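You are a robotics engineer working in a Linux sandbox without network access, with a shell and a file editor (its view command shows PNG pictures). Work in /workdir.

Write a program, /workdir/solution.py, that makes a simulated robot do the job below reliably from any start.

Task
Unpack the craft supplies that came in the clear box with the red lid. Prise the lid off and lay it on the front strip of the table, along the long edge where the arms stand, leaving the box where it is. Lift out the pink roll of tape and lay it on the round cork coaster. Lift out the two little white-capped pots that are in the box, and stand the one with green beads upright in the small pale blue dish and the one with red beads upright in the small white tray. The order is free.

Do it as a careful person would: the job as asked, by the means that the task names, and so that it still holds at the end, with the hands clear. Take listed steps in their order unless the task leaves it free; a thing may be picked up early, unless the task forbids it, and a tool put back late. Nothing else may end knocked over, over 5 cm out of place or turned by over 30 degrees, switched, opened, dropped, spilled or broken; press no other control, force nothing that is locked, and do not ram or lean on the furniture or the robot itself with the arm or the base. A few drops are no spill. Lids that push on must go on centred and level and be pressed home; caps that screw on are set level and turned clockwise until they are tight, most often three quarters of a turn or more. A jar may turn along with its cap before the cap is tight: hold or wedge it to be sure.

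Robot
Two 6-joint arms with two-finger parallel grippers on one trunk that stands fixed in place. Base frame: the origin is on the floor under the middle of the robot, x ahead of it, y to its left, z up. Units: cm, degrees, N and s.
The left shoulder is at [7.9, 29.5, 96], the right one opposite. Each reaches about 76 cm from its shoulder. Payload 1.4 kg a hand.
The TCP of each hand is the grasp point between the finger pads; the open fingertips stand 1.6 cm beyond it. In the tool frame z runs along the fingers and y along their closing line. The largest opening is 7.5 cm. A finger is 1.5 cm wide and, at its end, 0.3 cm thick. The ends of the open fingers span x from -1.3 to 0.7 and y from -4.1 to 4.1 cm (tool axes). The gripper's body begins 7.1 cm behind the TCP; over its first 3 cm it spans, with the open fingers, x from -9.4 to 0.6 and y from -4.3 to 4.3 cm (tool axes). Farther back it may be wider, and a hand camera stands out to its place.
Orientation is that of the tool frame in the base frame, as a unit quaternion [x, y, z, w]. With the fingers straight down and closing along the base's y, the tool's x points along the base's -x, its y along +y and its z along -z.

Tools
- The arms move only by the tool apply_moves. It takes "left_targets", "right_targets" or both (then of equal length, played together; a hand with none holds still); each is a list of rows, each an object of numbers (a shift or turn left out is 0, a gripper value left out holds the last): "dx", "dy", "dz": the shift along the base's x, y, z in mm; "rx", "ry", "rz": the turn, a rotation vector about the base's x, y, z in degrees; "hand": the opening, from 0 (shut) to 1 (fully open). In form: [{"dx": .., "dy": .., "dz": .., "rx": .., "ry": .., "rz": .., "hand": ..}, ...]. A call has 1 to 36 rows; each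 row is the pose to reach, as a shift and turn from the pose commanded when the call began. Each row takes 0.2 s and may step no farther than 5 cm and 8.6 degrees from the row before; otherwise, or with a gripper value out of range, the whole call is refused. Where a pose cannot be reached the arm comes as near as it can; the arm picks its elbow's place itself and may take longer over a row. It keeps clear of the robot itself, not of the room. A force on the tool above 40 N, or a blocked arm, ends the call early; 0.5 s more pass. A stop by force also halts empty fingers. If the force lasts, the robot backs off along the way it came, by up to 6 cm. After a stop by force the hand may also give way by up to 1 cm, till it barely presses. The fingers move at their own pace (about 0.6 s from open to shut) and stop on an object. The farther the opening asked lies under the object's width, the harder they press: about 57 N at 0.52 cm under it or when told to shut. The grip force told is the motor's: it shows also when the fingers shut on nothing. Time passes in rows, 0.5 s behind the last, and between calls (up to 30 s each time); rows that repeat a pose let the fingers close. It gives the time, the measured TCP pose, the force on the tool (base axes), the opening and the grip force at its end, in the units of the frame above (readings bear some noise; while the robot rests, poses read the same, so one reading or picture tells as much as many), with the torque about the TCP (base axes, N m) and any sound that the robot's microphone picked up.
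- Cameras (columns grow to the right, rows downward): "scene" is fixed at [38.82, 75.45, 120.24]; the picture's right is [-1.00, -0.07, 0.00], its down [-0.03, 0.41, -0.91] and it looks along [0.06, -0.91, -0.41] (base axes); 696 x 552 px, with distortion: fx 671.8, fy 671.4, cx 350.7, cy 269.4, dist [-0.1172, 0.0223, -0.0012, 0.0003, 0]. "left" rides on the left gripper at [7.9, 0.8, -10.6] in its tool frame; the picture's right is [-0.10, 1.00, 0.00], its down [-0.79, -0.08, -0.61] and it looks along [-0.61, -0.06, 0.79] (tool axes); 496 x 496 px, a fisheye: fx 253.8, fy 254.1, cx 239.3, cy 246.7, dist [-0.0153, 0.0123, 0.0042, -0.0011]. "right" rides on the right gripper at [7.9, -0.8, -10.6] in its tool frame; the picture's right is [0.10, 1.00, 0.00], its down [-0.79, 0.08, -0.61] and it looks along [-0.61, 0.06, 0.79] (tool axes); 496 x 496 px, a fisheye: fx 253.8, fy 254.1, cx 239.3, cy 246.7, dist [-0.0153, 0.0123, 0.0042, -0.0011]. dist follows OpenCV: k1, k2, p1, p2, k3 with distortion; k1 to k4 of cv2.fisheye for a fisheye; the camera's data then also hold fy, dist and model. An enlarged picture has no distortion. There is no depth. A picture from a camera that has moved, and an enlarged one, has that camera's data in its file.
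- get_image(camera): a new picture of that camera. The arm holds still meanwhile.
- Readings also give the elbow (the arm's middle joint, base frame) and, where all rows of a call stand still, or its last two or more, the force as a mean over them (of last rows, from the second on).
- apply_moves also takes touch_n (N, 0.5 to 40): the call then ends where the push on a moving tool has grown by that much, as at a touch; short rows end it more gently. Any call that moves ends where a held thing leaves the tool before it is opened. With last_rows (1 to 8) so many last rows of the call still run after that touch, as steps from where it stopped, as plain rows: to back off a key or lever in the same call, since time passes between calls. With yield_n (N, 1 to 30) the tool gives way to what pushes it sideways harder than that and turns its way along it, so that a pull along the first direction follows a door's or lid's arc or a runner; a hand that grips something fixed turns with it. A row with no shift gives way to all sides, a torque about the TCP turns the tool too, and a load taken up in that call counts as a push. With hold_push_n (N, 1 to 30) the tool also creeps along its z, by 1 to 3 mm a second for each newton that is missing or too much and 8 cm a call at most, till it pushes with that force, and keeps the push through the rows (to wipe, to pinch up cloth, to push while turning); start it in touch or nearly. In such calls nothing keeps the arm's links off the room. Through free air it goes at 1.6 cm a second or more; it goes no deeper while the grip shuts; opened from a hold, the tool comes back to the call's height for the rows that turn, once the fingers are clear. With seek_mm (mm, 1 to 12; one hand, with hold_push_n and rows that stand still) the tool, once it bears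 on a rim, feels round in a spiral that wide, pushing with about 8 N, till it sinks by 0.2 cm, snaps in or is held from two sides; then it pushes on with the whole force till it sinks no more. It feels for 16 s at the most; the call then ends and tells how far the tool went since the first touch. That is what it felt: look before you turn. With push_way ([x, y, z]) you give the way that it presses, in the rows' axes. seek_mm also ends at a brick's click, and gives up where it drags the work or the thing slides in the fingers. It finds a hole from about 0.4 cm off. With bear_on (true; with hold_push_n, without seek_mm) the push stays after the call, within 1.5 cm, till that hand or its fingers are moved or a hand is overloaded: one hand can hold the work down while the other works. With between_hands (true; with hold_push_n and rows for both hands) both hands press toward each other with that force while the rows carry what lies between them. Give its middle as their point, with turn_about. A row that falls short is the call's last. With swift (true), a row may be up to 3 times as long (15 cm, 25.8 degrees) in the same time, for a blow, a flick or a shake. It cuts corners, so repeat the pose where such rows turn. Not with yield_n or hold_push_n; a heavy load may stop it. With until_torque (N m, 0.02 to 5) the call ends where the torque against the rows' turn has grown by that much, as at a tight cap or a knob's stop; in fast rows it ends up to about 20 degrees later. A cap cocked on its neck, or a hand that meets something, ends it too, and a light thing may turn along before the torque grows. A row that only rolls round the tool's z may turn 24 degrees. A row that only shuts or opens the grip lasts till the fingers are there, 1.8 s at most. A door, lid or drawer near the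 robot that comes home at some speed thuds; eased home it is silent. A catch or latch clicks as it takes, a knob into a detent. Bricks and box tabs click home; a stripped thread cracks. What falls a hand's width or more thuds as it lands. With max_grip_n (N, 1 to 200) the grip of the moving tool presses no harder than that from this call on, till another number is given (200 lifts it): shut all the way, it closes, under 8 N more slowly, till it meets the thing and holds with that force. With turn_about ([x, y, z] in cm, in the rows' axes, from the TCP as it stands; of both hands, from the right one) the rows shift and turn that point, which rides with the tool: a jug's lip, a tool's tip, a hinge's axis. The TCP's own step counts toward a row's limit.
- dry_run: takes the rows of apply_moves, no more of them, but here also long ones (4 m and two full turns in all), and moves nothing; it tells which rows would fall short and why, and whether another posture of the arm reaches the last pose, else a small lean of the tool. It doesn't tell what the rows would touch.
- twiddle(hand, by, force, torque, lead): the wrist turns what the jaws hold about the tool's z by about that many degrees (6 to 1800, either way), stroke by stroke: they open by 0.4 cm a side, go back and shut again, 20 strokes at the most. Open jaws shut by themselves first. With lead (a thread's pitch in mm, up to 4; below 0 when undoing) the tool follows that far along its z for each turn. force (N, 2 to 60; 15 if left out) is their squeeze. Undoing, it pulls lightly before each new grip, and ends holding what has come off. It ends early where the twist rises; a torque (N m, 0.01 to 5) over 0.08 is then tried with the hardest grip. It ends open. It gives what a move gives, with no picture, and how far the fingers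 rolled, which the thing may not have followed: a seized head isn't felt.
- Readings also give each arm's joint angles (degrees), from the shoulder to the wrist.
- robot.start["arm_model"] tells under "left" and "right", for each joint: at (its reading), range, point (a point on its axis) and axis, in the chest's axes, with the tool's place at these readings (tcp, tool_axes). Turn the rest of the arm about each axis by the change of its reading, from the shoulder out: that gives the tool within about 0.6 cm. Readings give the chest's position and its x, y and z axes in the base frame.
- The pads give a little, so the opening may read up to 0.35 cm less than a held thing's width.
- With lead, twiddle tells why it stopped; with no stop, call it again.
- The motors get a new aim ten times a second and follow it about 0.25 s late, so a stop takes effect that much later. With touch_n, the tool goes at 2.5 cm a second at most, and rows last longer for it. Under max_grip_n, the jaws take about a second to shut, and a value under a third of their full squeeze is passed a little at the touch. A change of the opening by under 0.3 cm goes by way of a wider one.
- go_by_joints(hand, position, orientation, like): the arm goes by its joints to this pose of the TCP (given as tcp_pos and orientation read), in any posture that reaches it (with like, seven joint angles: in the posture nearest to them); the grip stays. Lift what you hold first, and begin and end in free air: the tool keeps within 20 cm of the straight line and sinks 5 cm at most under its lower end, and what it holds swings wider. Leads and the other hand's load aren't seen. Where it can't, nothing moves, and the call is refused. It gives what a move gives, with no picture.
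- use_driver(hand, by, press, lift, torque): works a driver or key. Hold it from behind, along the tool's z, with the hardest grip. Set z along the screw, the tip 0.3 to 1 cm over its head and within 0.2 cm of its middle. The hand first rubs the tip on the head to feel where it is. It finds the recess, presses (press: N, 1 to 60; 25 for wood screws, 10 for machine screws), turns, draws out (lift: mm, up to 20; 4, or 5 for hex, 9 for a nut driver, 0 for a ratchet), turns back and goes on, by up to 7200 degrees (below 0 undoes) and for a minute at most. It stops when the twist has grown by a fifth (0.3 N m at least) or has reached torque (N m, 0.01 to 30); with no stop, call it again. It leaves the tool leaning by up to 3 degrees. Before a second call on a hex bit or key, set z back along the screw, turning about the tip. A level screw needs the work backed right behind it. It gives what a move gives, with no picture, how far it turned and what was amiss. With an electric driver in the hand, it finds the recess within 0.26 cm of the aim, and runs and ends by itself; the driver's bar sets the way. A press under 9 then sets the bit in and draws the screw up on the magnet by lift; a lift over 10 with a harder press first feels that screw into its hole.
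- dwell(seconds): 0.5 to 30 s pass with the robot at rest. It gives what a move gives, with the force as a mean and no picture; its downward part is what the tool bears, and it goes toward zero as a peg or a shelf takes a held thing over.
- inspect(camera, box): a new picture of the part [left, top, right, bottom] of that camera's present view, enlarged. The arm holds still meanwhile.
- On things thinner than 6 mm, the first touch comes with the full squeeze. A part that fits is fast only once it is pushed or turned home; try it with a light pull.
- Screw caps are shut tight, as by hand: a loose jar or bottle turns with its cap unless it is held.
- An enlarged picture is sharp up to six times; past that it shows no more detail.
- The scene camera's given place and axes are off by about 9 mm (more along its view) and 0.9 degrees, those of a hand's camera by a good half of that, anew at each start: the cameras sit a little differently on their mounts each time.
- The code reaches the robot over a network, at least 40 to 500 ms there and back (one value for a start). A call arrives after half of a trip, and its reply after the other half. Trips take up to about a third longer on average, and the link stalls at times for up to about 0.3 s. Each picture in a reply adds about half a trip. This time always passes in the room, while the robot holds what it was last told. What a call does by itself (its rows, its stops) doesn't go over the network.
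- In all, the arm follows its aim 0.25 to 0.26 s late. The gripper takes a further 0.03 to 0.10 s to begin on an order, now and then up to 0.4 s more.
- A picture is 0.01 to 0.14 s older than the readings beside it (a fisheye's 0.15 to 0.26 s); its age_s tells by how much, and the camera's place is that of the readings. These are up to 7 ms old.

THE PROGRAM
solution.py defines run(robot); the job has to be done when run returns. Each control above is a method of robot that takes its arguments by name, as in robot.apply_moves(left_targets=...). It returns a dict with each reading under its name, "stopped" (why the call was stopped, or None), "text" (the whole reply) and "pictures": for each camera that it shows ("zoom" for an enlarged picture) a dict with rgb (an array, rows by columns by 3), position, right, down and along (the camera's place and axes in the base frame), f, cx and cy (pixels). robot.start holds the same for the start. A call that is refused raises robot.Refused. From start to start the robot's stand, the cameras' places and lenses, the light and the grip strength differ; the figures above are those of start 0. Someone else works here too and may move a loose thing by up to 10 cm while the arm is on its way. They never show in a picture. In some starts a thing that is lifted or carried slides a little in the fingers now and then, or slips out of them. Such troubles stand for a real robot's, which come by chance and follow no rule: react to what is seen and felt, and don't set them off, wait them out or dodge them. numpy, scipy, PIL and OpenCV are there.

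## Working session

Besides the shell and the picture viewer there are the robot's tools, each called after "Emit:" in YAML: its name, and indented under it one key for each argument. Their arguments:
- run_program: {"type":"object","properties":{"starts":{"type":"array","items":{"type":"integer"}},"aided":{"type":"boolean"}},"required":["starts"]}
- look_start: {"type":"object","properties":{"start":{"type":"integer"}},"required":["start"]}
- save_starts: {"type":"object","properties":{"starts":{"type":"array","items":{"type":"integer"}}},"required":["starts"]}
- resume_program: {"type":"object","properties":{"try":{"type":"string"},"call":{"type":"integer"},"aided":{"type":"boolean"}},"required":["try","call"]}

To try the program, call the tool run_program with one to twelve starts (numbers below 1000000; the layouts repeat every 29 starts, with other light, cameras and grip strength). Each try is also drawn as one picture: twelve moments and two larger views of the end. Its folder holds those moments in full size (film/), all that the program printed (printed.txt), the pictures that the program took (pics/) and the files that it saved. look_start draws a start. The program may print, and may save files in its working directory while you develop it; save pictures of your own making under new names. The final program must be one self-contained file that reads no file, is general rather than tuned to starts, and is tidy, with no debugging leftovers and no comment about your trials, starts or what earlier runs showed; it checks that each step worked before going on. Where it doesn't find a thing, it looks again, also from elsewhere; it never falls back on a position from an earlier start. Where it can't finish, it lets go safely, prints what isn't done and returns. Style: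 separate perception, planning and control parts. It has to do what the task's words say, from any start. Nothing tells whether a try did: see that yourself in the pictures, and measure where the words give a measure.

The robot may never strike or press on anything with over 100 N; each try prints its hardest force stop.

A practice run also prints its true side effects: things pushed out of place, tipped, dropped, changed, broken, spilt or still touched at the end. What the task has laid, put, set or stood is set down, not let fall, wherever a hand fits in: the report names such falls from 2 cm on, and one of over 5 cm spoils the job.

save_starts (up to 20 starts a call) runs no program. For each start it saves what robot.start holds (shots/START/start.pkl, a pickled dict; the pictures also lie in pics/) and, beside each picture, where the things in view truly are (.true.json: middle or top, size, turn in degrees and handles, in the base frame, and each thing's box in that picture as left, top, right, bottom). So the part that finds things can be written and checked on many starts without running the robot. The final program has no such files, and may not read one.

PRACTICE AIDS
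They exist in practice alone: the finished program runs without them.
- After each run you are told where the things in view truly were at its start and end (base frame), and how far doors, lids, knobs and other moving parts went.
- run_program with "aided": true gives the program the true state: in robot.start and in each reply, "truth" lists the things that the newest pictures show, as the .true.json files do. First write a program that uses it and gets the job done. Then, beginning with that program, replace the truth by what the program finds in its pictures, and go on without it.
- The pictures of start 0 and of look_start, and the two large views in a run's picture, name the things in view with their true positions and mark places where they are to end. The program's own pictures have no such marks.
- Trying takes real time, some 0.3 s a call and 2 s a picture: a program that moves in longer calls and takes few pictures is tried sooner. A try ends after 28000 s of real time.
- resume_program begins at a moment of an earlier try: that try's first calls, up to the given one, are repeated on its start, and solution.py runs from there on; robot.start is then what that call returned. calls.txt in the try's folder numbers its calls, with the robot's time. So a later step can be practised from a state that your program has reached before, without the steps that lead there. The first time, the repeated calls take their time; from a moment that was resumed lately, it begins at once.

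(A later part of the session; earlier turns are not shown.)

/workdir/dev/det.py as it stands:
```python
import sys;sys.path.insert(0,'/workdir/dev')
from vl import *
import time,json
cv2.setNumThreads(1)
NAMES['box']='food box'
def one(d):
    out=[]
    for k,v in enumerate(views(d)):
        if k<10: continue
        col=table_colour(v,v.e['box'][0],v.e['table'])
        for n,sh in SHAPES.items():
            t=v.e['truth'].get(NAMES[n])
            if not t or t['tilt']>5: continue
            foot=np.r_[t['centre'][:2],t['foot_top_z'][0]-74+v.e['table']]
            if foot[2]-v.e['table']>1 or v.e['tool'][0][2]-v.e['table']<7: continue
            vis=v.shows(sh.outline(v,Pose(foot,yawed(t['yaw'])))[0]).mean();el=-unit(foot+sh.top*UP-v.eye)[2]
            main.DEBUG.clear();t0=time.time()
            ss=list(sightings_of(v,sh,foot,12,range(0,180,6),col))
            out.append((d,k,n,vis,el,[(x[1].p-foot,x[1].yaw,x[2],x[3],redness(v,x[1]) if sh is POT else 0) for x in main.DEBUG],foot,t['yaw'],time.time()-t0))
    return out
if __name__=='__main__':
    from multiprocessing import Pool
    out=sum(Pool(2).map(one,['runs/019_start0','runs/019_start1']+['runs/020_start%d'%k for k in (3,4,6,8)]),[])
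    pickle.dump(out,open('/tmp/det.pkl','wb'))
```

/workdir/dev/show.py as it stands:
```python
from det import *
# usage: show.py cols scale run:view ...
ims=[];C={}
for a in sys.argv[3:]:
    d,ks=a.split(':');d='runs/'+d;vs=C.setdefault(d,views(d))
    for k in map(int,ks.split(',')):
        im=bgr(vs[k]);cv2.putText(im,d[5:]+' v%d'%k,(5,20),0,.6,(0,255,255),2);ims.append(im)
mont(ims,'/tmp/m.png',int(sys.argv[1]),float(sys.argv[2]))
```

Emit:
run_program:
  starts: [146,149,140,141,142,143,144]
  aided: true

```text
start 146: the program ran to its end; ended at 214 s after 119 calls; force stops 0; side effects: none; picture: runs/052_start146/film.png
truly, at the start (base frame, cm): food box middle [36.0, -3.0, 77.0], turned 0.0 degrees; roll of washi tape middle [31.5, -3.0, 75.1], turned -90.0 degrees; round cork coaster middle [48.0, -15.0, 74.2], turned -90.0 degrees; pot of green drills middle [36.2, -3.0, 76.6], turned -90.0 degrees; small glazed dish middle [50.2, -2.8, 74.8], turned -90.0 degrees; pot of red drills middle [40.8, -3.0, 76.6], turned -90.0 degrees; white drill tray middle [52.0, 8.5, 74.5], turned -96.0 degrees; lid middle [36.0, -3.0, 79.9], turned 0.0 degrees; pink drill pen middle [47.0, 7.5, 74.6], turned -87.0 degrees; multi-placer of the pink drill pen middle [47.3, 1.5, 74.4], turned -87.0 degrees; lid of the clear wax pot middle [49.8, 19.0, 75.4], turned -90.0 degrees; piece of pink wax middle [49.8, 19.0, 74.8], turned -40.0 degrees; clear wax pot middle [49.8, 19.0, 74.7], turned -90.0 degrees; lid of the clear wax pot middle [51.5, 23.5, 75.4], turned -90.0 degrees; piece of pink wax middle [51.5, 23.5, 74.8], turned -65.0 degrees; clear wax pot middle [51.5, 23.5, 74.7], turned -90.0 degrees
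truly, at the end (base frame, cm): food box middle [36.0, -3.2, 77.0], turned 0.0 degrees; roll of washi tape middle [31.5, -3.4, 75.1], turned -90.0 degrees; round cork coaster middle [48.0, -15.0, 74.2], turned -90.0 degrees; pot of green drills middle [36.2, -3.3, 76.6], turned -90.0 degrees; small glazed dish middle [50.2, -2.8, 74.8], turned -90.0 degrees; pot of red drills middle [40.8, -3.4, 76.6], turned -90.0 degrees; white drill tray middle [52.0, 8.5, 74.5], turned -96.0 degrees; blue drill pen middle [48.5, -35.0, 74.6], turned -102.0 degrees; multi-placer of the blue drill pen middle [47.2, -40.9, 74.4], turned -102.0 degrees; lid middle [35.1, -8.2, 78.7], turned 0.0 degrees; lid of the clear wax pot middle [51.5, 23.5, 75.4], turned -90.0 degrees; lid of the clear wax pot middle [49.8, 19.0, 75.4], turned -90.0 degrees; piece of pink wax middle [51.5, 23.5, 74.8], turned -65.0 degrees; clear wax pot middle [51.5, 23.5, 74.7], turned -90.0 degrees; piece of pink wax middle [49.8, 19.0, 74.8], turned -40.0 degrees; clear wax pot middle [49.8, 19.0, 74.7], turned -90.0 degrees
CASE [{'on': 'lid grip', 'after': 1, 'share': 0.3}]
A step failed: the held thing left the tool
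A step failed: the lid was not where it was expected
A step failed: the lid was not where it was expected
A step failed: the lid was not where it was expected
A step failed: the lid was not where it was expected
A step failed: the lid was not where it was expected
A step failed: the lid was not where it was expected
A step failed: the lid was not where it was expected
Not done: lid on the front strip, pot of red beads at the tray, pot of green beads at the dish, roll of tape at the coaster

start 149: the program ran to its end; ended at 204 s after 127 calls; force stops 0; side effects: none; picture: runs/052_start149/film.png
truly, at the start (base frame, cm): food box middle [36.0, 2.0, 77.0], turned 0.0 degrees; roll of washi tape middle [31.5, 2.0, 75.1], turned -90.0 degrees; round cork coaster middle [48.0, -10.0, 74.2], turned -90.0 degrees; pot of green drills middle [36.2, 2.0, 76.6], turned -90.0 degrees; small glazed dish middle [50.2, 2.2, 74.8], turned -90.0 degrees; pot of red drills middle [40.8, 2.0, 76.6], turned -90.0 degrees; white drill tray middle [52.0, 13.5, 74.5], turned -96.0 degrees; lid middle [36.0, 2.0, 79.9], turned 0.0 degrees; pink drill pen middle [47.0, 12.5, 74.6], turned -87.0 degrees; blue drill pen middle [48.5, -30.0, 74.6], turned -102.0 degrees; multi-placer of the pink drill pen middle [47.3, 6.5, 74.4], turned -87.0 degrees; lid of the clear wax pot middle [49.8, 24.0, 75.4], turned -90.0 degrees; piece of pink wax middle [49.8, 24.0, 74.8], turned -40.0 degrees; clear wax pot middle [49.8, 24.0, 74.7], turned -90.0 degrees; lid of the clear wax pot middle [51.5, 28.5, 75.4], turned -90.0 degrees; multi-placer of the blue drill pen middle [47.2, -35.9, 74.4], turned -102.0 degrees
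truly, at the end (base frame, cm): food box middle [36.3, 1.8, 77.0], turned -2.0 degrees; roll of washi tape middle [31.9, 2.1, 75.1], turned -92.0 degrees; round cork coaster middle [48.0, -10.0, 74.2], turned -90.0 degrees; pot of green drills middle [36.5, 1.8, 76.6], turned -92.0 degrees; small glazed dish middle [50.2, 2.2, 74.8], turned -90.0 degrees; pot of red drills middle [41.2, 1.8, 76.6], turned -92.0 degrees; white drill tray middle [52.0, 13.5, 74.5], turned -96.0 degrees; multi-placer of the blue drill pen middle [47.2, -35.9, 74.4], turned -102.0 degrees; blue drill pen middle [48.5, -30.0, 74.6], turned -102.0 degrees; lid middle [37.5, 9.2, 77.9], turned -7.0 degrees; lid of the clear wax pot middle [49.8, 24.0, 75.4], turned -90.0 degrees; lid of the clear wax pot middle [51.5, 28.5, 75.4], turned -90.0 degrees; piece of pink wax middle [49.8, 24.0, 74.8], turned -40.0 degrees; clear wax pot middle [49.8, 24.0, 74.7], turned -90.0 degrees; piece of pink wax middle [51.5, 28.5, 74.8], turned -65.0 degrees; clear wax pot middle [51.5, 28.5, 74.7], turned -90.0 degrees
CASE [{'on': 'lid grip', 'after': 1, 'share': 0.5}]
A step failed: the held thing left the tool
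A step failed: the lid was not where it was expected
A step failed: the lid was not where it was expected
A step failed: the lid was not where it was expected
A step failed: the lid was not where it was expected
A step failed: the lid was not where it was expected
A step failed: the lid was not where it was expected
A step failed: the lid was not where it was expected
Not done: lid on the front strip, pot of red beads at the tray, pot of green beads at the dish, roll of tape at the coaster

start 140: the program ran to its end; ended at 213 s after 125 calls; force stops 0; side effects: none; picture: runs/052_start140/film.png
truly, at the start (base frame, cm): food box middle [46.0, 7.0, 77.0], turned 0.0 degrees; roll of washi tape middle [41.5, 7.0, 75.1], turned -90.0 degrees; round cork coaster middle [58.0, -5.0, 74.2], turned -90.0 degrees; pot of green drills middle [46.2, 7.0, 76.6], turned -90.0 degrees; small glazed dish middle [60.2, 7.2, 74.8], turned -90.0 degrees; pot of red drills middle [50.8, 7.0, 76.6], turned -90.0 degrees; white drill tray middle [62.0, 18.5, 74.5], turned -96.0 degrees; lid middle [46.0, 7.0, 79.9], turned 0.0 degrees; pink drill pen middle [57.0, 17.5, 74.6], turned -87.0 degrees; lid of the clear wax pot middle [59.8, 29.0, 75.4], turned -90.0 degrees; piece of pink wax middle [59.8, 29.0, 74.8], turned -40.0 degrees; clear wax pot middle [59.8, 29.0, 74.7], turned -90.0 degrees; lid of the clear wax pot middle [61.5, 33.5, 75.4], turned -90.0 degrees; piece of pink wax middle [61.5, 33.5, 74.8], turned -65.0 degrees; blue drill pen middle [58.5, -25.0, 74.6], turned -102.0 degrees; clear wax pot middle [61.5, 33.5, 74.7], turned -90.0 degrees
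truly, at the end (base frame, cm): food box middle [46.1, 7.0, 77.0], turned 0.0 degrees; roll of washi tape middle [41.6, 7.1, 75.1], turned -90.0 degrees; round cork coaster middle [58.0, -5.0, 74.2], turned -90.0 degrees; pot of green drills middle [46.3, 7.1, 76.6], turned -90.0 degrees; small glazed dish middle [60.2, 7.2, 74.8], turned -90.0 degrees; pot of red drills middle [50.9, 7.2, 76.6], turned -90.0 degrees; white drill tray middle [62.0, 18.5, 74.5], turned -96.0 degrees; lid middle [46.3, 13.2, 78.2], turned -1.0 degrees; lid of the pot of green drills middle [46.3, 7.1, 78.7], turned -90.0 degrees; lid of the clear wax pot middle [59.8, 29.0, 75.4], turned -90.0 degrees; lid of the pot of red drills middle [50.9, 7.2, 78.7], turned -90.0 degrees; blue drill pen middle [58.5, -25.0, 74.6], turned -102.0 degrees; piece of pink wax middle [59.8, 29.0, 74.8], turned -40.0 degrees; clear wax pot middle [59.8, 29.0, 74.7], turned -90.0 degrees; pink drill pen middle [57.0, 17.5, 74.6], turned -87.0 degrees; green drill tray middle [60.0, -37.0, 74.5], turned -82.0 degrees
CASE [{'on': 'lid grip', 'after': 1, 'share': 0.45}]
A step failed: the held thing left the tool
A step failed: the lid was not where it was expected
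A step failed: the lid was not where it was expected
A step failed: the lid was not where it was expected
A step failed: the lid was not where it was expected
A step failed: the lid was not where it was expected
A step failed: the lid was not where it was expected
A step failed: the lid was not where it was expected
Not done: lid on the front strip, pot of red beads at the tray, pot of green beads at the dish, roll of tape at the coaster

start 141: the program ran to its end; ended at 96 s after 57 calls; force stops 0; side effects: none; picture: runs/052_start141/film.png
truly, at the start (base frame, cm): food box middle [36.0, -3.0, 77.0], turned 0.0 degrees; roll of washi tape middle [31.5, -3.0, 75.1], turned -90.0 degrees; round cork coaster middle [48.0, -15.0, 74.2], turned -90.0 degrees; pot of green drills middle [36.2, -3.0, 76.6], turned -90.0 degrees; small glazed dish middle [50.2, -2.8, 74.8], turned -90.0 degrees; pot of red drills middle [40.8, -3.0, 76.6], turned -90.0 degrees; white drill tray middle [52.0, 8.5, 74.5], turned -96.0 degrees; lid middle [36.0, -3.0, 79.9], turned 0.0 degrees; multi-placer of the pink drill pen middle [47.3, 1.5, 74.4], turned -87.0 degrees; pink drill pen middle [47.0, 7.5, 74.6], turned -87.0 degrees; blue drill pen middle [48.5, -35.0, 74.6], turned -102.0 degrees; lid of the clear wax pot middle [49.8, 19.0, 75.4], turned -90.0 degrees; piece of pink wax middle [49.8, 19.0, 74.8], turned -40.0 degrees; clear wax pot middle [49.8, 19.0, 74.7], turned -90.0 degrees; multi-placer of the blue drill pen middle [47.2, -40.9, 74.4], turned -102.0 degrees; lid of the clear wax pot middle [51.5, 23.5, 75.4], turned -90.0 degrees
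truly, at the end (base frame, cm): food box middle [36.5, -3.0, 77.0], turned 0.0 degrees; roll of washi tape middle [32.0, -3.1, 75.1], turned -90.0 degrees; round cork coaster middle [48.0, -15.0, 74.2], turned -90.0 degrees; pot of green drills middle [36.7, -3.3, 76.6], turned -90.0 degrees; small glazed dish middle [50.2, -2.8, 74.8], turned -90.0 degrees; pot of red drills middle [41.3, -3.2, 76.6], turned -90.0 degrees; white drill tray middle [52.0, 8.5, 74.5], turned -96.0 degrees; blue drill pen middle [48.5, -35.0, 74.6], turned -102.0 degrees; multi-placer of the blue drill pen middle [47.2, -40.9, 74.4], turned -102.0 degrees; lid middle [36.6, -9.2, 78.2], turned 1.0 degrees; lid of the clear wax pot middle [51.5, 23.5, 75.4], turned -90.0 degrees; lid of the clear wax pot middle [49.8, 19.0, 75.4], turned -90.0 degrees; piece of pink wax middle [51.5, 23.5, 74.8], turned -65.0 degrees; green drill tray middle [50.0, -47.0, 74.5], turned -82.0 degrees; clear wax pot middle [51.5, 23.5, 74.7], turned -90.0 degrees; piece of pink wax middle [49.8, 19.0, 74.8], turned -40.0 degrees
truly, parts that move: upper arm of the tweezers turns from 0 (shut) to 3 (open) degrees: -0 at the start, -0 to -0 on the way, -0 at the end
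CASE [{'on': 'lid grip', 'after': 1, 'share': 0.4}]
A step failed: the held thing left the tool
A step failed: the lid was not where it was expected
A step failed: the lid is out of reach
A step failed: the lid is out of reach
A step failed: the lid is out of reach
A step failed: the lid is out of reach
A step failed: the lid is out of reach
A step failed: the lid is out of reach
Not done: lid on the front strip, pot of red beads at the tray, pot of green beads at the dish, roll of tape at the coaster

start 142: the program ran to its end; ended at 1408 s after 573 calls; force stops 0; side effects: drill pot green tipped; drill pot green was dropped, not set down; picture: runs/052_start142/film.png
truly, at the start (base frame, cm): food box middle [46.0, 2.0, 77.0], turned 0.0 degrees; roll of washi tape middle [41.5, 2.0, 75.1], turned -90.0 degrees; round cork coaster middle [58.0, -10.0, 74.2], turned -90.0 degrees; pot of green drills middle [46.2, 2.0, 76.6], turned -90.0 degrees; small glazed dish middle [60.2, 2.2, 74.8], turned -90.0 degrees; pot of red drills middle [50.8, 2.0, 76.6], turned -90.0 degrees; white drill tray middle [62.0, 13.5, 74.5], turned -96.0 degrees; lid middle [46.0, 2.0, 79.9], turned 0.0 degrees; pink drill pen middle [57.0, 12.5, 74.6], turned -87.0 degrees; lid of the clear wax pot middle [59.8, 24.0, 75.4], turned -90.0 degrees; piece of pink wax middle [59.8, 24.0, 74.8], turned -40.0 degrees; clear wax pot middle [59.8, 24.0, 74.7], turned -90.0 degrees; lid of the clear wax pot middle [61.5, 28.5, 75.4], turned -90.0 degrees; piece of pink wax middle [61.5, 28.5, 74.8], turned -65.0 degrees; clear wax pot middle [61.5, 28.5, 74.7], turned -90.0 degrees; cream drawstring pouch middle [64.8, 37.8, 75.3]
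truly, at the end (base frame, cm): food box middle [45.9, 2.0, 77.0], turned -1.0 degrees; roll of washi tape middle [58.2, -10.4, 75.2], turned -161.0 degrees; round cork coaster middle [58.0, -10.0, 74.2], turned -90.0 degrees; pot of green drills middle [56.0, 1.2, 76.7], turned -90.0 degrees; small glazed dish middle [60.4, 2.2, 74.8], turned -89.0 degrees; pot of red drills middle [50.9, 2.0, 76.6], turned -91.0 degrees; white drill tray middle [62.0, 13.5, 74.5], turned -96.0 degrees; lid middle [36.6, 21.1, 75.3], turned -90.0 degrees; multi-placer of the blue drill pen middle [57.2, -35.9, 74.4], turned -102.0 degrees; blue drill pen middle [58.5, -30.0, 74.6], turned -102.0 degrees; lid of the clear wax pot middle [59.8, 24.0, 75.4], turned -90.0 degrees; piece of pink wax middle [59.8, 24.0, 74.8], turned -40.0 degrees; clear wax pot middle [59.8, 24.0, 74.7], turned -90.0 degrees; lid of the clear wax pot middle [61.5, 28.5, 75.4], turned -90.0 degrees; piece of pink wax middle [61.5, 28.5, 74.8], turned -65.0 degrees; clear wax pot middle [61.5, 28.5, 74.7], turned -90.0 degrees
truly, parts that move: upper arm of the tweezers turns from 0 (shut) to 3 (open) degrees: -0 at the start, -0 to -0 on the way, -0 at the end
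CASE [{'on': 'grip', 'nth': 1, 'after': 1, 'share': 0.7}]
A step failed: the held thing left the tool
A step failed: not seen: green
A step failed: not seen: green
A step failed: not seen: green
A step failed: not seen: green
A step failed: not seen: green
A step failed: not seen: green
A step failed: not seen: green
A step failed: not seen: green
A step failed: not seen: green
Not done: pot of red beads at the tray, pot of green beads at the dish, roll of tape at the coaster

start 143: the program ran to its end; ended at 241 s after 125 calls; force stops 0; side effects: none; picture: runs/052_start143/film.png
truly, at the start (base frame, cm): food box middle [41.0, -3.0, 77.0], turned 0.0 degrees; roll of washi tape middle [36.5, -3.0, 75.1], turned -90.0 degrees; round cork coaster middle [53.0, -15.0, 74.2], turned -90.0 degrees; pot of green drills middle [41.2, -3.0, 76.6], turned -90.0 degrees; small glazed dish middle [55.2, -2.8, 74.8], turned -90.0 degrees; pot of red drills middle [45.8, -3.0, 76.6], turned -90.0 degrees; white drill tray middle [57.0, 8.5, 74.5], turned -96.0 degrees; lid middle [41.0, -3.0, 79.9], turned 0.0 degrees; pink drill pen middle [52.0, 7.5, 74.6], turned -87.0 degrees; lid of the clear wax pot middle [54.8, 19.0, 75.4], turned -90.0 degrees; piece of pink wax middle [54.8, 19.0, 74.8], turned -40.0 degrees; clear wax pot middle [54.8, 19.0, 74.7], turned -90.0 degrees; lid of the clear wax pot middle [56.5, 23.5, 75.4], turned -90.0 degrees; piece of pink wax middle [56.5, 23.5, 74.8], turned -65.0 degrees; clear wax pot middle [56.5, 23.5, 74.7], turned -90.0 degrees; blue drill pen middle [53.5, -35.0, 74.6], turned -102.0 degrees
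truly, at the end (base frame, cm): food box middle [41.1, -3.0, 77.0], turned 0.0 degrees; roll of washi tape middle [36.6, -3.2, 75.1], turned -90.0 degrees; round cork coaster middle [53.0, -15.0, 74.2], turned -90.0 degrees; pot of green drills middle [41.3, -3.4, 76.6], turned -89.0 degrees; small glazed dish middle [55.2, -2.8, 74.8], turned -90.0 degrees; pot of red drills middle [45.9, -3.2, 76.6], turned -89.0 degrees; white drill tray middle [57.0, 8.5, 74.5], turned -96.0 degrees; lid middle [41.1, -9.1, 78.2], turned 0.0 degrees; blue drill pen middle [53.5, -35.0, 74.6], turned -102.0 degrees; lid of the pot of green drills middle [41.3, -3.4, 78.7], turned -89.0 degrees; lid of the clear wax pot middle [56.5, 23.5, 75.4], turned -90.0 degrees; lid of the clear wax pot middle [54.8, 19.0, 75.4], turned -90.0 degrees; piece of pink wax middle [56.5, 23.5, 74.8], turned -65.0 degrees; piece of pink wax middle [54.8, 19.0, 74.8], turned -40.0 degrees; clear wax pot middle [56.5, 23.5, 74.7], turned -90.0 degrees; clear wax pot middle [54.8, 19.0, 74.7], turned -90.0 degrees
truly, parts that move: upper arm of the tweezers turns from 0 (shut) to 3 (open) degrees: -0 at the start, -0 to -0 on the way, -0 at the end
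CASE [{'on': 'lid grip', 'after': 1, 'share': 0.35}]
A step failed: the held thing left the tool
A step failed: the lid was not where it was expected
A step failed: the lid was not where it was expected
A step failed: the lid was not where it was expected
A step failed: the lid was not where it was expected
A step failed: the lid was not where it was expected
A step failed: the lid was not where it was expected
A step failed: the lid was not where it was expected
Not done: lid on the front strip, pot of red beads at the tray, pot of green beads at the dish, roll of tape at the coaster

start 144: the program ran to its end; ended at 237 s after 127 calls; force stops 0; side effects: none; picture: runs/052_start144/film.png
truly, at the start (base frame, cm): food box middle [36.0, 2.0, 77.0], turned 0.0 degrees; roll of washi tape middle [31.5, 2.0, 75.1], turned -90.0 degrees; round cork coaster middle [48.0, -10.0, 74.2], turned -90.0 degrees; pot of green drills middle [36.2, 2.0, 76.6], turned -90.0 degrees; small glazed dish middle [50.2, 2.2, 74.8], turned -90.0 degrees; pot of red drills middle [40.8, 2.0, 76.6], turned -90.0 degrees; white drill tray middle [52.0, 13.5, 74.5], turned -96.0 degrees; lid middle [36.0, 2.0, 79.9], turned 0.0 degrees; pink drill pen middle [47.0, 12.5, 74.6], turned -87.0 degrees; multi-placer of the pink drill pen middle [47.3, 6.5, 74.4], turned -87.0 degrees; lid of the clear wax pot middle [49.8, 24.0, 75.4], turned -90.0 degrees; piece of pink wax middle [49.8, 24.0, 74.8], turned -40.0 degrees; clear wax pot middle [49.8, 24.0, 74.7], turned -90.0 degrees; blue drill pen middle [48.5, -30.0, 74.6], turned -102.0 degrees; lid of the clear wax pot middle [51.5, 28.5, 75.4], turned -90.0 degrees; piece of pink wax middle [51.5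, 28.5, 74.8], turned -65.0 degrees
truly, at the end (base frame, cm): food box middle [36.2, 1.7, 77.0], turned -1.0 degrees; roll of washi tape middle [31.7, 1.7, 75.1], turned -91.0 degrees; round cork coaster middle [48.0, -10.0, 74.2], turned -90.0 degrees; pot of green drills middle [36.4, 1.8, 76.6], turned -91.0 degrees; small glazed dish middle [50.2, 2.2, 74.8], turned -90.0 degrees; pot of red drills middle [41.0, 1.8, 76.6], turned -91.0 degrees; white drill tray middle [52.0, 13.5, 74.5], turned -96.0 degrees; lid middle [37.0, 8.3, 78.1], turned -5.0 degrees; blue drill pen middle [48.5, -30.0, 74.6], turned -102.0 degrees; lid of the clear wax pot middle [49.8, 24.0, 75.4], turned -90.0 degrees; lid of the clear wax pot middle [51.5, 28.5, 75.4], turned -90.0 degrees; piece of pink wax middle [49.8, 24.0, 74.8], turned -40.0 degrees; clear wax pot middle [49.8, 24.0, 74.7], turned -90.0 degrees; piece of pink wax middle [51.5, 28.5, 74.8], turned -65.0 degrees; clear wax pot middle [51.5, 28.5, 74.7], turned -90.0 degrees; green drill tray middle [50.0, -42.0, 74.5], turned -82.0 degrees
CASE [{'on': 'lid grip', 'after': 1, 'share': 0.4}]
A step failed: the held thing left the tool
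A step failed: the lid was not where it was expected
A step failed: the lid was not where it was expected
A step failed: the lid was not where it was expected
A step failed: the lid was not where it was expected
A step failed: the lid was not where it was expected
A step failed: the lid was not where it was expected
A step failed: the lid was not where it was expected
Not done: lid on the front strip, pot of red beads at the tray, pot of green beads at the dish, roll of tape at the coaster
```

```bash
cd /workdir; for s in 140 146 141; do echo == $s; grep -A22 DROPPED runs/052_start$s/notes.txt | cut -c1-170; done; echo == 142; grep -A32 DROPPED runs/052_start142/notes.txt | cut -c1-170;  python dev/show.py 4 .75 052_start140:9,10,11,12 052_start146:9,10,11,12 052_start142:14,15,16,17
```

```text
== 140
 70s v8 DROPPED {'on': 'lid grip', 'after': -1, 'share': 0.45, 'nth': 0, 'armed': 1, 'done': 1} [46.24 17.23 84.7 ]
 72s v8 PRINT A step failed: the held thing left the tool
 77s v9 look l  fix [0.0 0.0 0.0 0.0 0.0 0.0] err [0.7 -0.3] +-0.0 z-0.2
 82s v10 look l  fix [0.0 0.0 0.0 0.0 0.0 0.0] err [0.4 -0.1] +-0.0 z-0.2
 89s v11 look l  fix [0.0 0.0 0.0 0.0 0.0 0.0] err   z-0.2
 96s v12 look l  fix [0.0 0.0 0.0 0.0 0.0 0.0] err [0.7 -0.2] +-0.0 z-0.2
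 96s v12 PRINT A step failed: the lid was not where it was expected
100s v13 look l  fix [0.0 0.0 0.0 0.0 0.0 0.0] err [0.4 0.0] +-0.0 z-0.2
108s v14 look l  fix [0.0 0.0 0.0 0.0 0.0 0.0] err   z-0.2
115s v15 look l  fix [0.0 0.0 0.0 0.0 0.0 0.0] err [0.6 -0.2] +-0.0 z-0.2
115s v15 PRINT A step failed: the lid was not where it was expected
119s v16 look l  fix [0.0 0.0 0.0 0.0 0.0 0.0] err [0.4 0.0] +-0.0 z-0.2
126s v17 look l  fix [0.0 0.0 0.0 0.0 0.0 0.0] err   z-0.2
134s v18 look l  fix [0.0 0.0 0.0 0.0 0.0 0.0] err [0.7 -0.2] +-0.0 z-0.2
134s v18 PRINT A step failed: the lid was not where it was expected
138s v19 look l  fix [0.0 0.0 0.0 0.0 0.0 0.0] err [0.4 0.0] +-0.0 z-0.2
145s v20 look l  fix [0.0 0.0 0.0 0.0 0.0 0.0] err   z-0.2
153s v21 look l  fix [0.0 0.0 0.0 0.0 0.0 0.0] err [0.7 -0.2] +-0.0 z-0.2
153s v21 PRINT A step failed: the lid was not where it was expected
157s v22 look l  fix [0.0 0.0 0.0 0.0 0.0 0.0] err [0.4 0.0] +-0.0 z-0.2
164s v23 look l  fix [0.0 0.0 0.0 0.0 0.0 0.0] err   z-0.2
171s v24 look l  fix [0.0 0.0 0.0 0.0 0.0 0.0] err [0.6 -0.2] +-0.0 z-0.2
171s v24 PRINT A step failed: the lid was not where it was expected
== 146
 70s v8 DROPPED {'on': 'lid grip', 'after': -1, 'share': 0.3, 'nth': 0, 'armed': 1, 'done': 1} [ 36.32 -11.27  84.36]
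 72s v8    TRUE lid [35.1, -8.2, 78.7] 0 62
 72s v8 PRINT A step failed: the held thing left the tool
 77s v9 look r  fix [0.0 0.0 0.0 0.0 0.0 0.0] err [0.6 0.5] +-0.0 z-0.5
 82s v10 look r  fix [0.0 0.0 0.0 0.0 0.0 0.0] err [0.6 0.2] +-0.0 z-0.5
 90s v11 look r li120/0 fix [-0.0 0.0 -0.0 -0.0 0.0 0.0] err [0.7 -8.9] +-0.0 z-0.5
 90s v11 PRINT A step failed: the lid was not where it was expected
 98s v12 look r  fix [0.0 0.0 0.0 0.0 0.0 0.0] err [0.5 0.3] +-0.0 z-0.5
106s v13 look r  fix [0.0 0.0 0.0 0.0 0.0 0.0] err   z-0.5
114s v14 look r  fix [0.0 0.0 0.0 0.0 0.0 0.0] err [0.5 0.4] +-0.0 z-0.5
114s v14 PRINT A step failed: the lid was not where it was expected
118s v15 look r  fix [0.0 0.0 0.0 0.0 0.0 0.0] err [0.6 0.2] +-0.0 z-0.5
126s v16 look r  fix [0.0 0.0 0.0 0.0 0.0 0.0] err   z-0.5
134s v17 look r  fix [0.0 0.0 0.0 0.0 0.0 0.0] err [0.5 0.4] +-0.0 z-0.5
134s v17 PRINT A step failed: the lid was not where it was expected
138s v18 look r  fix [0.0 0.0 0.0 0.0 0.0 0.0] err [0.5 0.2] +-0.0 z-0.5
146s v19 look r  fix [0.0 0.0 0.0 0.0 0.0 0.0] err   z-0.5
154s v20 look r  fix [0.0 0.0 0.0 0.0 0.0 0.0] err [0.5 0.4] +-0.0 z-0.5
154s v20 PRINT A step failed: the lid was not where it was expected
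159s v21 look r  fix [0.0 0.0 0.0 0.0 0.0 0.0] err [0.5 0.2] +-0.0 z-0.5
166s v22 look r  fix [0.0 0.0 0.0 0.0 0.0 0.0] err   z-0.5
175s v23 look r  fix [0.0 0.0 0.0 0.0 0.0 0.0] err [0.5 0.4] +-0.0 z-0.5
175s v23 PRINT A step failed: the lid was not where it was expected
== 141
 70s v8 DROPPED {'on': 'lid grip', 'after': -1, 'share': 0.4, 'nth': 0, 'armed': 1, 'done': 1} [ 35.99 -12.86  84.42]
 72s v8 PRINT A step failed: the held thing left the tool
 77s v9 look r  fix [0.0 0.0 0.0 0.0 0.0 0.0] err [0.1 0.0] +-0.0 z-0.5
 81s v10 look r  fix [0.0 0.0 0.0 0.0 0.0 0.0] err [0.2 -0.1] +-0.0 z-0.5
 88s v11 look r  fix [0.0 0.0 0.0 0.0 0.0 0.0] err [0.2 -0.1] +-0.0 z-0.5
 88s v11 PRINT A step failed: the lid was not where it was expected
 91s v11 PRINT A step failed: the lid is out of reach
 91s v11 PRINT A step failed: the lid is out of reach
 91s v11 PRINT A step failed: the lid is out of reach
 91s v11 PRINT A step failed: the lid is out of reach
 91s v11 PRINT A step failed: the lid is out of reach
 91s v11 PRINT A step failed: the lid is out of reach
 96s v11 PRINT Not done: lid on the front strip, pot of red beads at the tray, pot of green beads at the dish, roll of tape at the coaster
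== 142
140s v13 DROPPED {'on': 'grip', 'nth': 0, 'after': -1, 'share': 0.7, 'armed': 1, 'done': 1} [55.28  1.94 85.41]
142s v13 PRINT A step failed: the held thing left the tool
146s v14 look l tr0 co1 ta2 di5 gr6 fix [0.2 -0.0 -0.1 0.0 -0.5 -0.0] err [-0.7 0.1] +-4.1 z-0.5
152s v15 look l tr1 co3 di17/4 fix [-0.2 -0.1 0.1 -0.3 0.0 -0.3] err [0.4 0.1] +-0.2 z-0.4
163s v16 look r co4 di4 gr1 fix [0.0 0.4 -0.1 0.1 -0.4 0.6] err [-1.3 -0.0] +-3.4 z-0.4
175s v17 look l tr1 di5 fix [0.1 0.1 0.1 -0.3 0.3 0.1] err [0.2 -0.3] +-0.1 z-0.4
184s v18 look r co0 ta1 gr1 fix [0.1 -0.0 0.0 -0.1 -0.1 -0.1] err [-1.4 -0.1] +-3.4 z-0.4
194s v19 look l ta1 tr1 gr4 fix [0.0 -0.1 0.0 0.3 0.3 0.0] err [-1.5 -0.1] +-3.3 z-0.4
194s v19 plan green left 0.33 35.00
202s v20 look l tr1 di3 co2 re4 fix [0.1 0.1 -0.2 0.5 -0.4 0.0] err [0.3 -0.3] +-0.1 z-0.4
207s v21 look l ta1 co1 tr1 di1 re5 fix [-0.1 -0.2 -0.0 0.0 -0.3 -0.2] err [0.3 -0.3] +-0.1 z-0.4
212s v22 look l co1 di1 fix [-0.1 -0.1 -0.2 -0.0 0.3 -0.1] err [0.4 -0.3] +-0.1 z-0.4
225s v23 look r co1 di3 fix [-0.1 0.1 -0.1 -0.1 -0.2 0.1] err [0.4 -0.3] +-0.1 z-0.4
237s v24 look l tr1 di3 fix [0.1 0.2 0.1 -0.3 -0.0 0.1] err [0.2 -0.3] +-0.0 z-0.4
247s v25 look r co0 ta1 di3 re0 fix [0.0 0.0 0.0 -0.2 -0.2 -0.1] err [0.3 -0.4] +-0.1 z-0.4
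256s v26 look l tr1 ta3 di16/14 re9 fix [0.0 -0.0 0.1 0.0 0.2 -0.1] err [0.2 -0.4] +-0.2 z-0.5
256s v26 PRINT A step failed: not seen: green
262s v27 look l tr1 di3 co2 ta2 gr3 fix [0.1 -0.0 -0.2 0.4 -0.6 0.2] err [-0.7 -0.2] +-4.0 z-0.5
267s v28 look l tr1 co2 di2 fix [-0.2 -0.2 -0.1 -0.2 0.1 -0.4] err [0.3 -0.3] +-0.2 z-0.4
279s v29 look r co1 di1 gr1 fix [0.0 0.1 -0.1 -0.1 -0.0 0.1] err [-1.4 -0.1] +-3.4 z-0.5
291s v30 look l tr1 di2 gr7 fix [0.0 0.1 0.1 0.1 -0.1 0.2] err [-1.5 -0.0] +-3.4 z-0.5
300s v31 look r co0 ta1 fix [-0.0 -0.1 0.0 -0.0 -0.0 -0.1] err [0.3 -0.4] +-0.1 z-0.5
309s v32 look l ta0 tr1 fix [-0.0 -0.0 -0.0 0.0 0.3 0.1] err [0.2 -0.3] +-0.1 z-0.5
309s v32 plan green left -14.73 35.00
316s v33 look l tr1 di2 co2 re3 fix [0.1 0.1 -0.2 0.4 -0.4 0.1] err [0.3 -0.3] +-0.1 z-0.5
320s v34 look l ta1 co2 tr1 di2 re5 fix [-0.1 -0.2 -0.0 -0.1 -0.4 -0.3] err [0.3 -0.3] +-0.1 z-0.4
326s v35 look l di4 fix [-0.2 -0.0 -0.1 -0.3 0.2 -0.1] err [0.3 -0.3] +-0.0 z-0.4
338s v36 look r co1 di2 fix [-0.0 0.1 -0.1 -0.0 -0.3 0.1] err [0.4 -0.3] +-0.1 z-0.4
351s v37 look l di1 tr1 fix [0.0 0.1 0.1 -0.1 -0.2 0.1] err [0.3 -0.3] +-0.0 z-0.4
361s v38 look r co1 ta1 di3 re0 fix [0.0 0.0 0.0 -0.2 -0.1 -0.1] err [0.3 -0.4] +-0.1 z-0.5
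370s v39 look l tr0 ta4 di20/18 re7 fix [-0.1 -0.0 0.1 -0.1 0.0 -0.1] err [0.3 -0.4] +-0.1 z-0.5
370s v39 PRINT A step failed: not seen: green
376s v40 look l tr1 ta2 co2 di6 gr5 fix [0.2 -0.0 -0.2 0.4 -0.7 0.1] err [-0.7 -0.2] +-4.1 z-0.5
```

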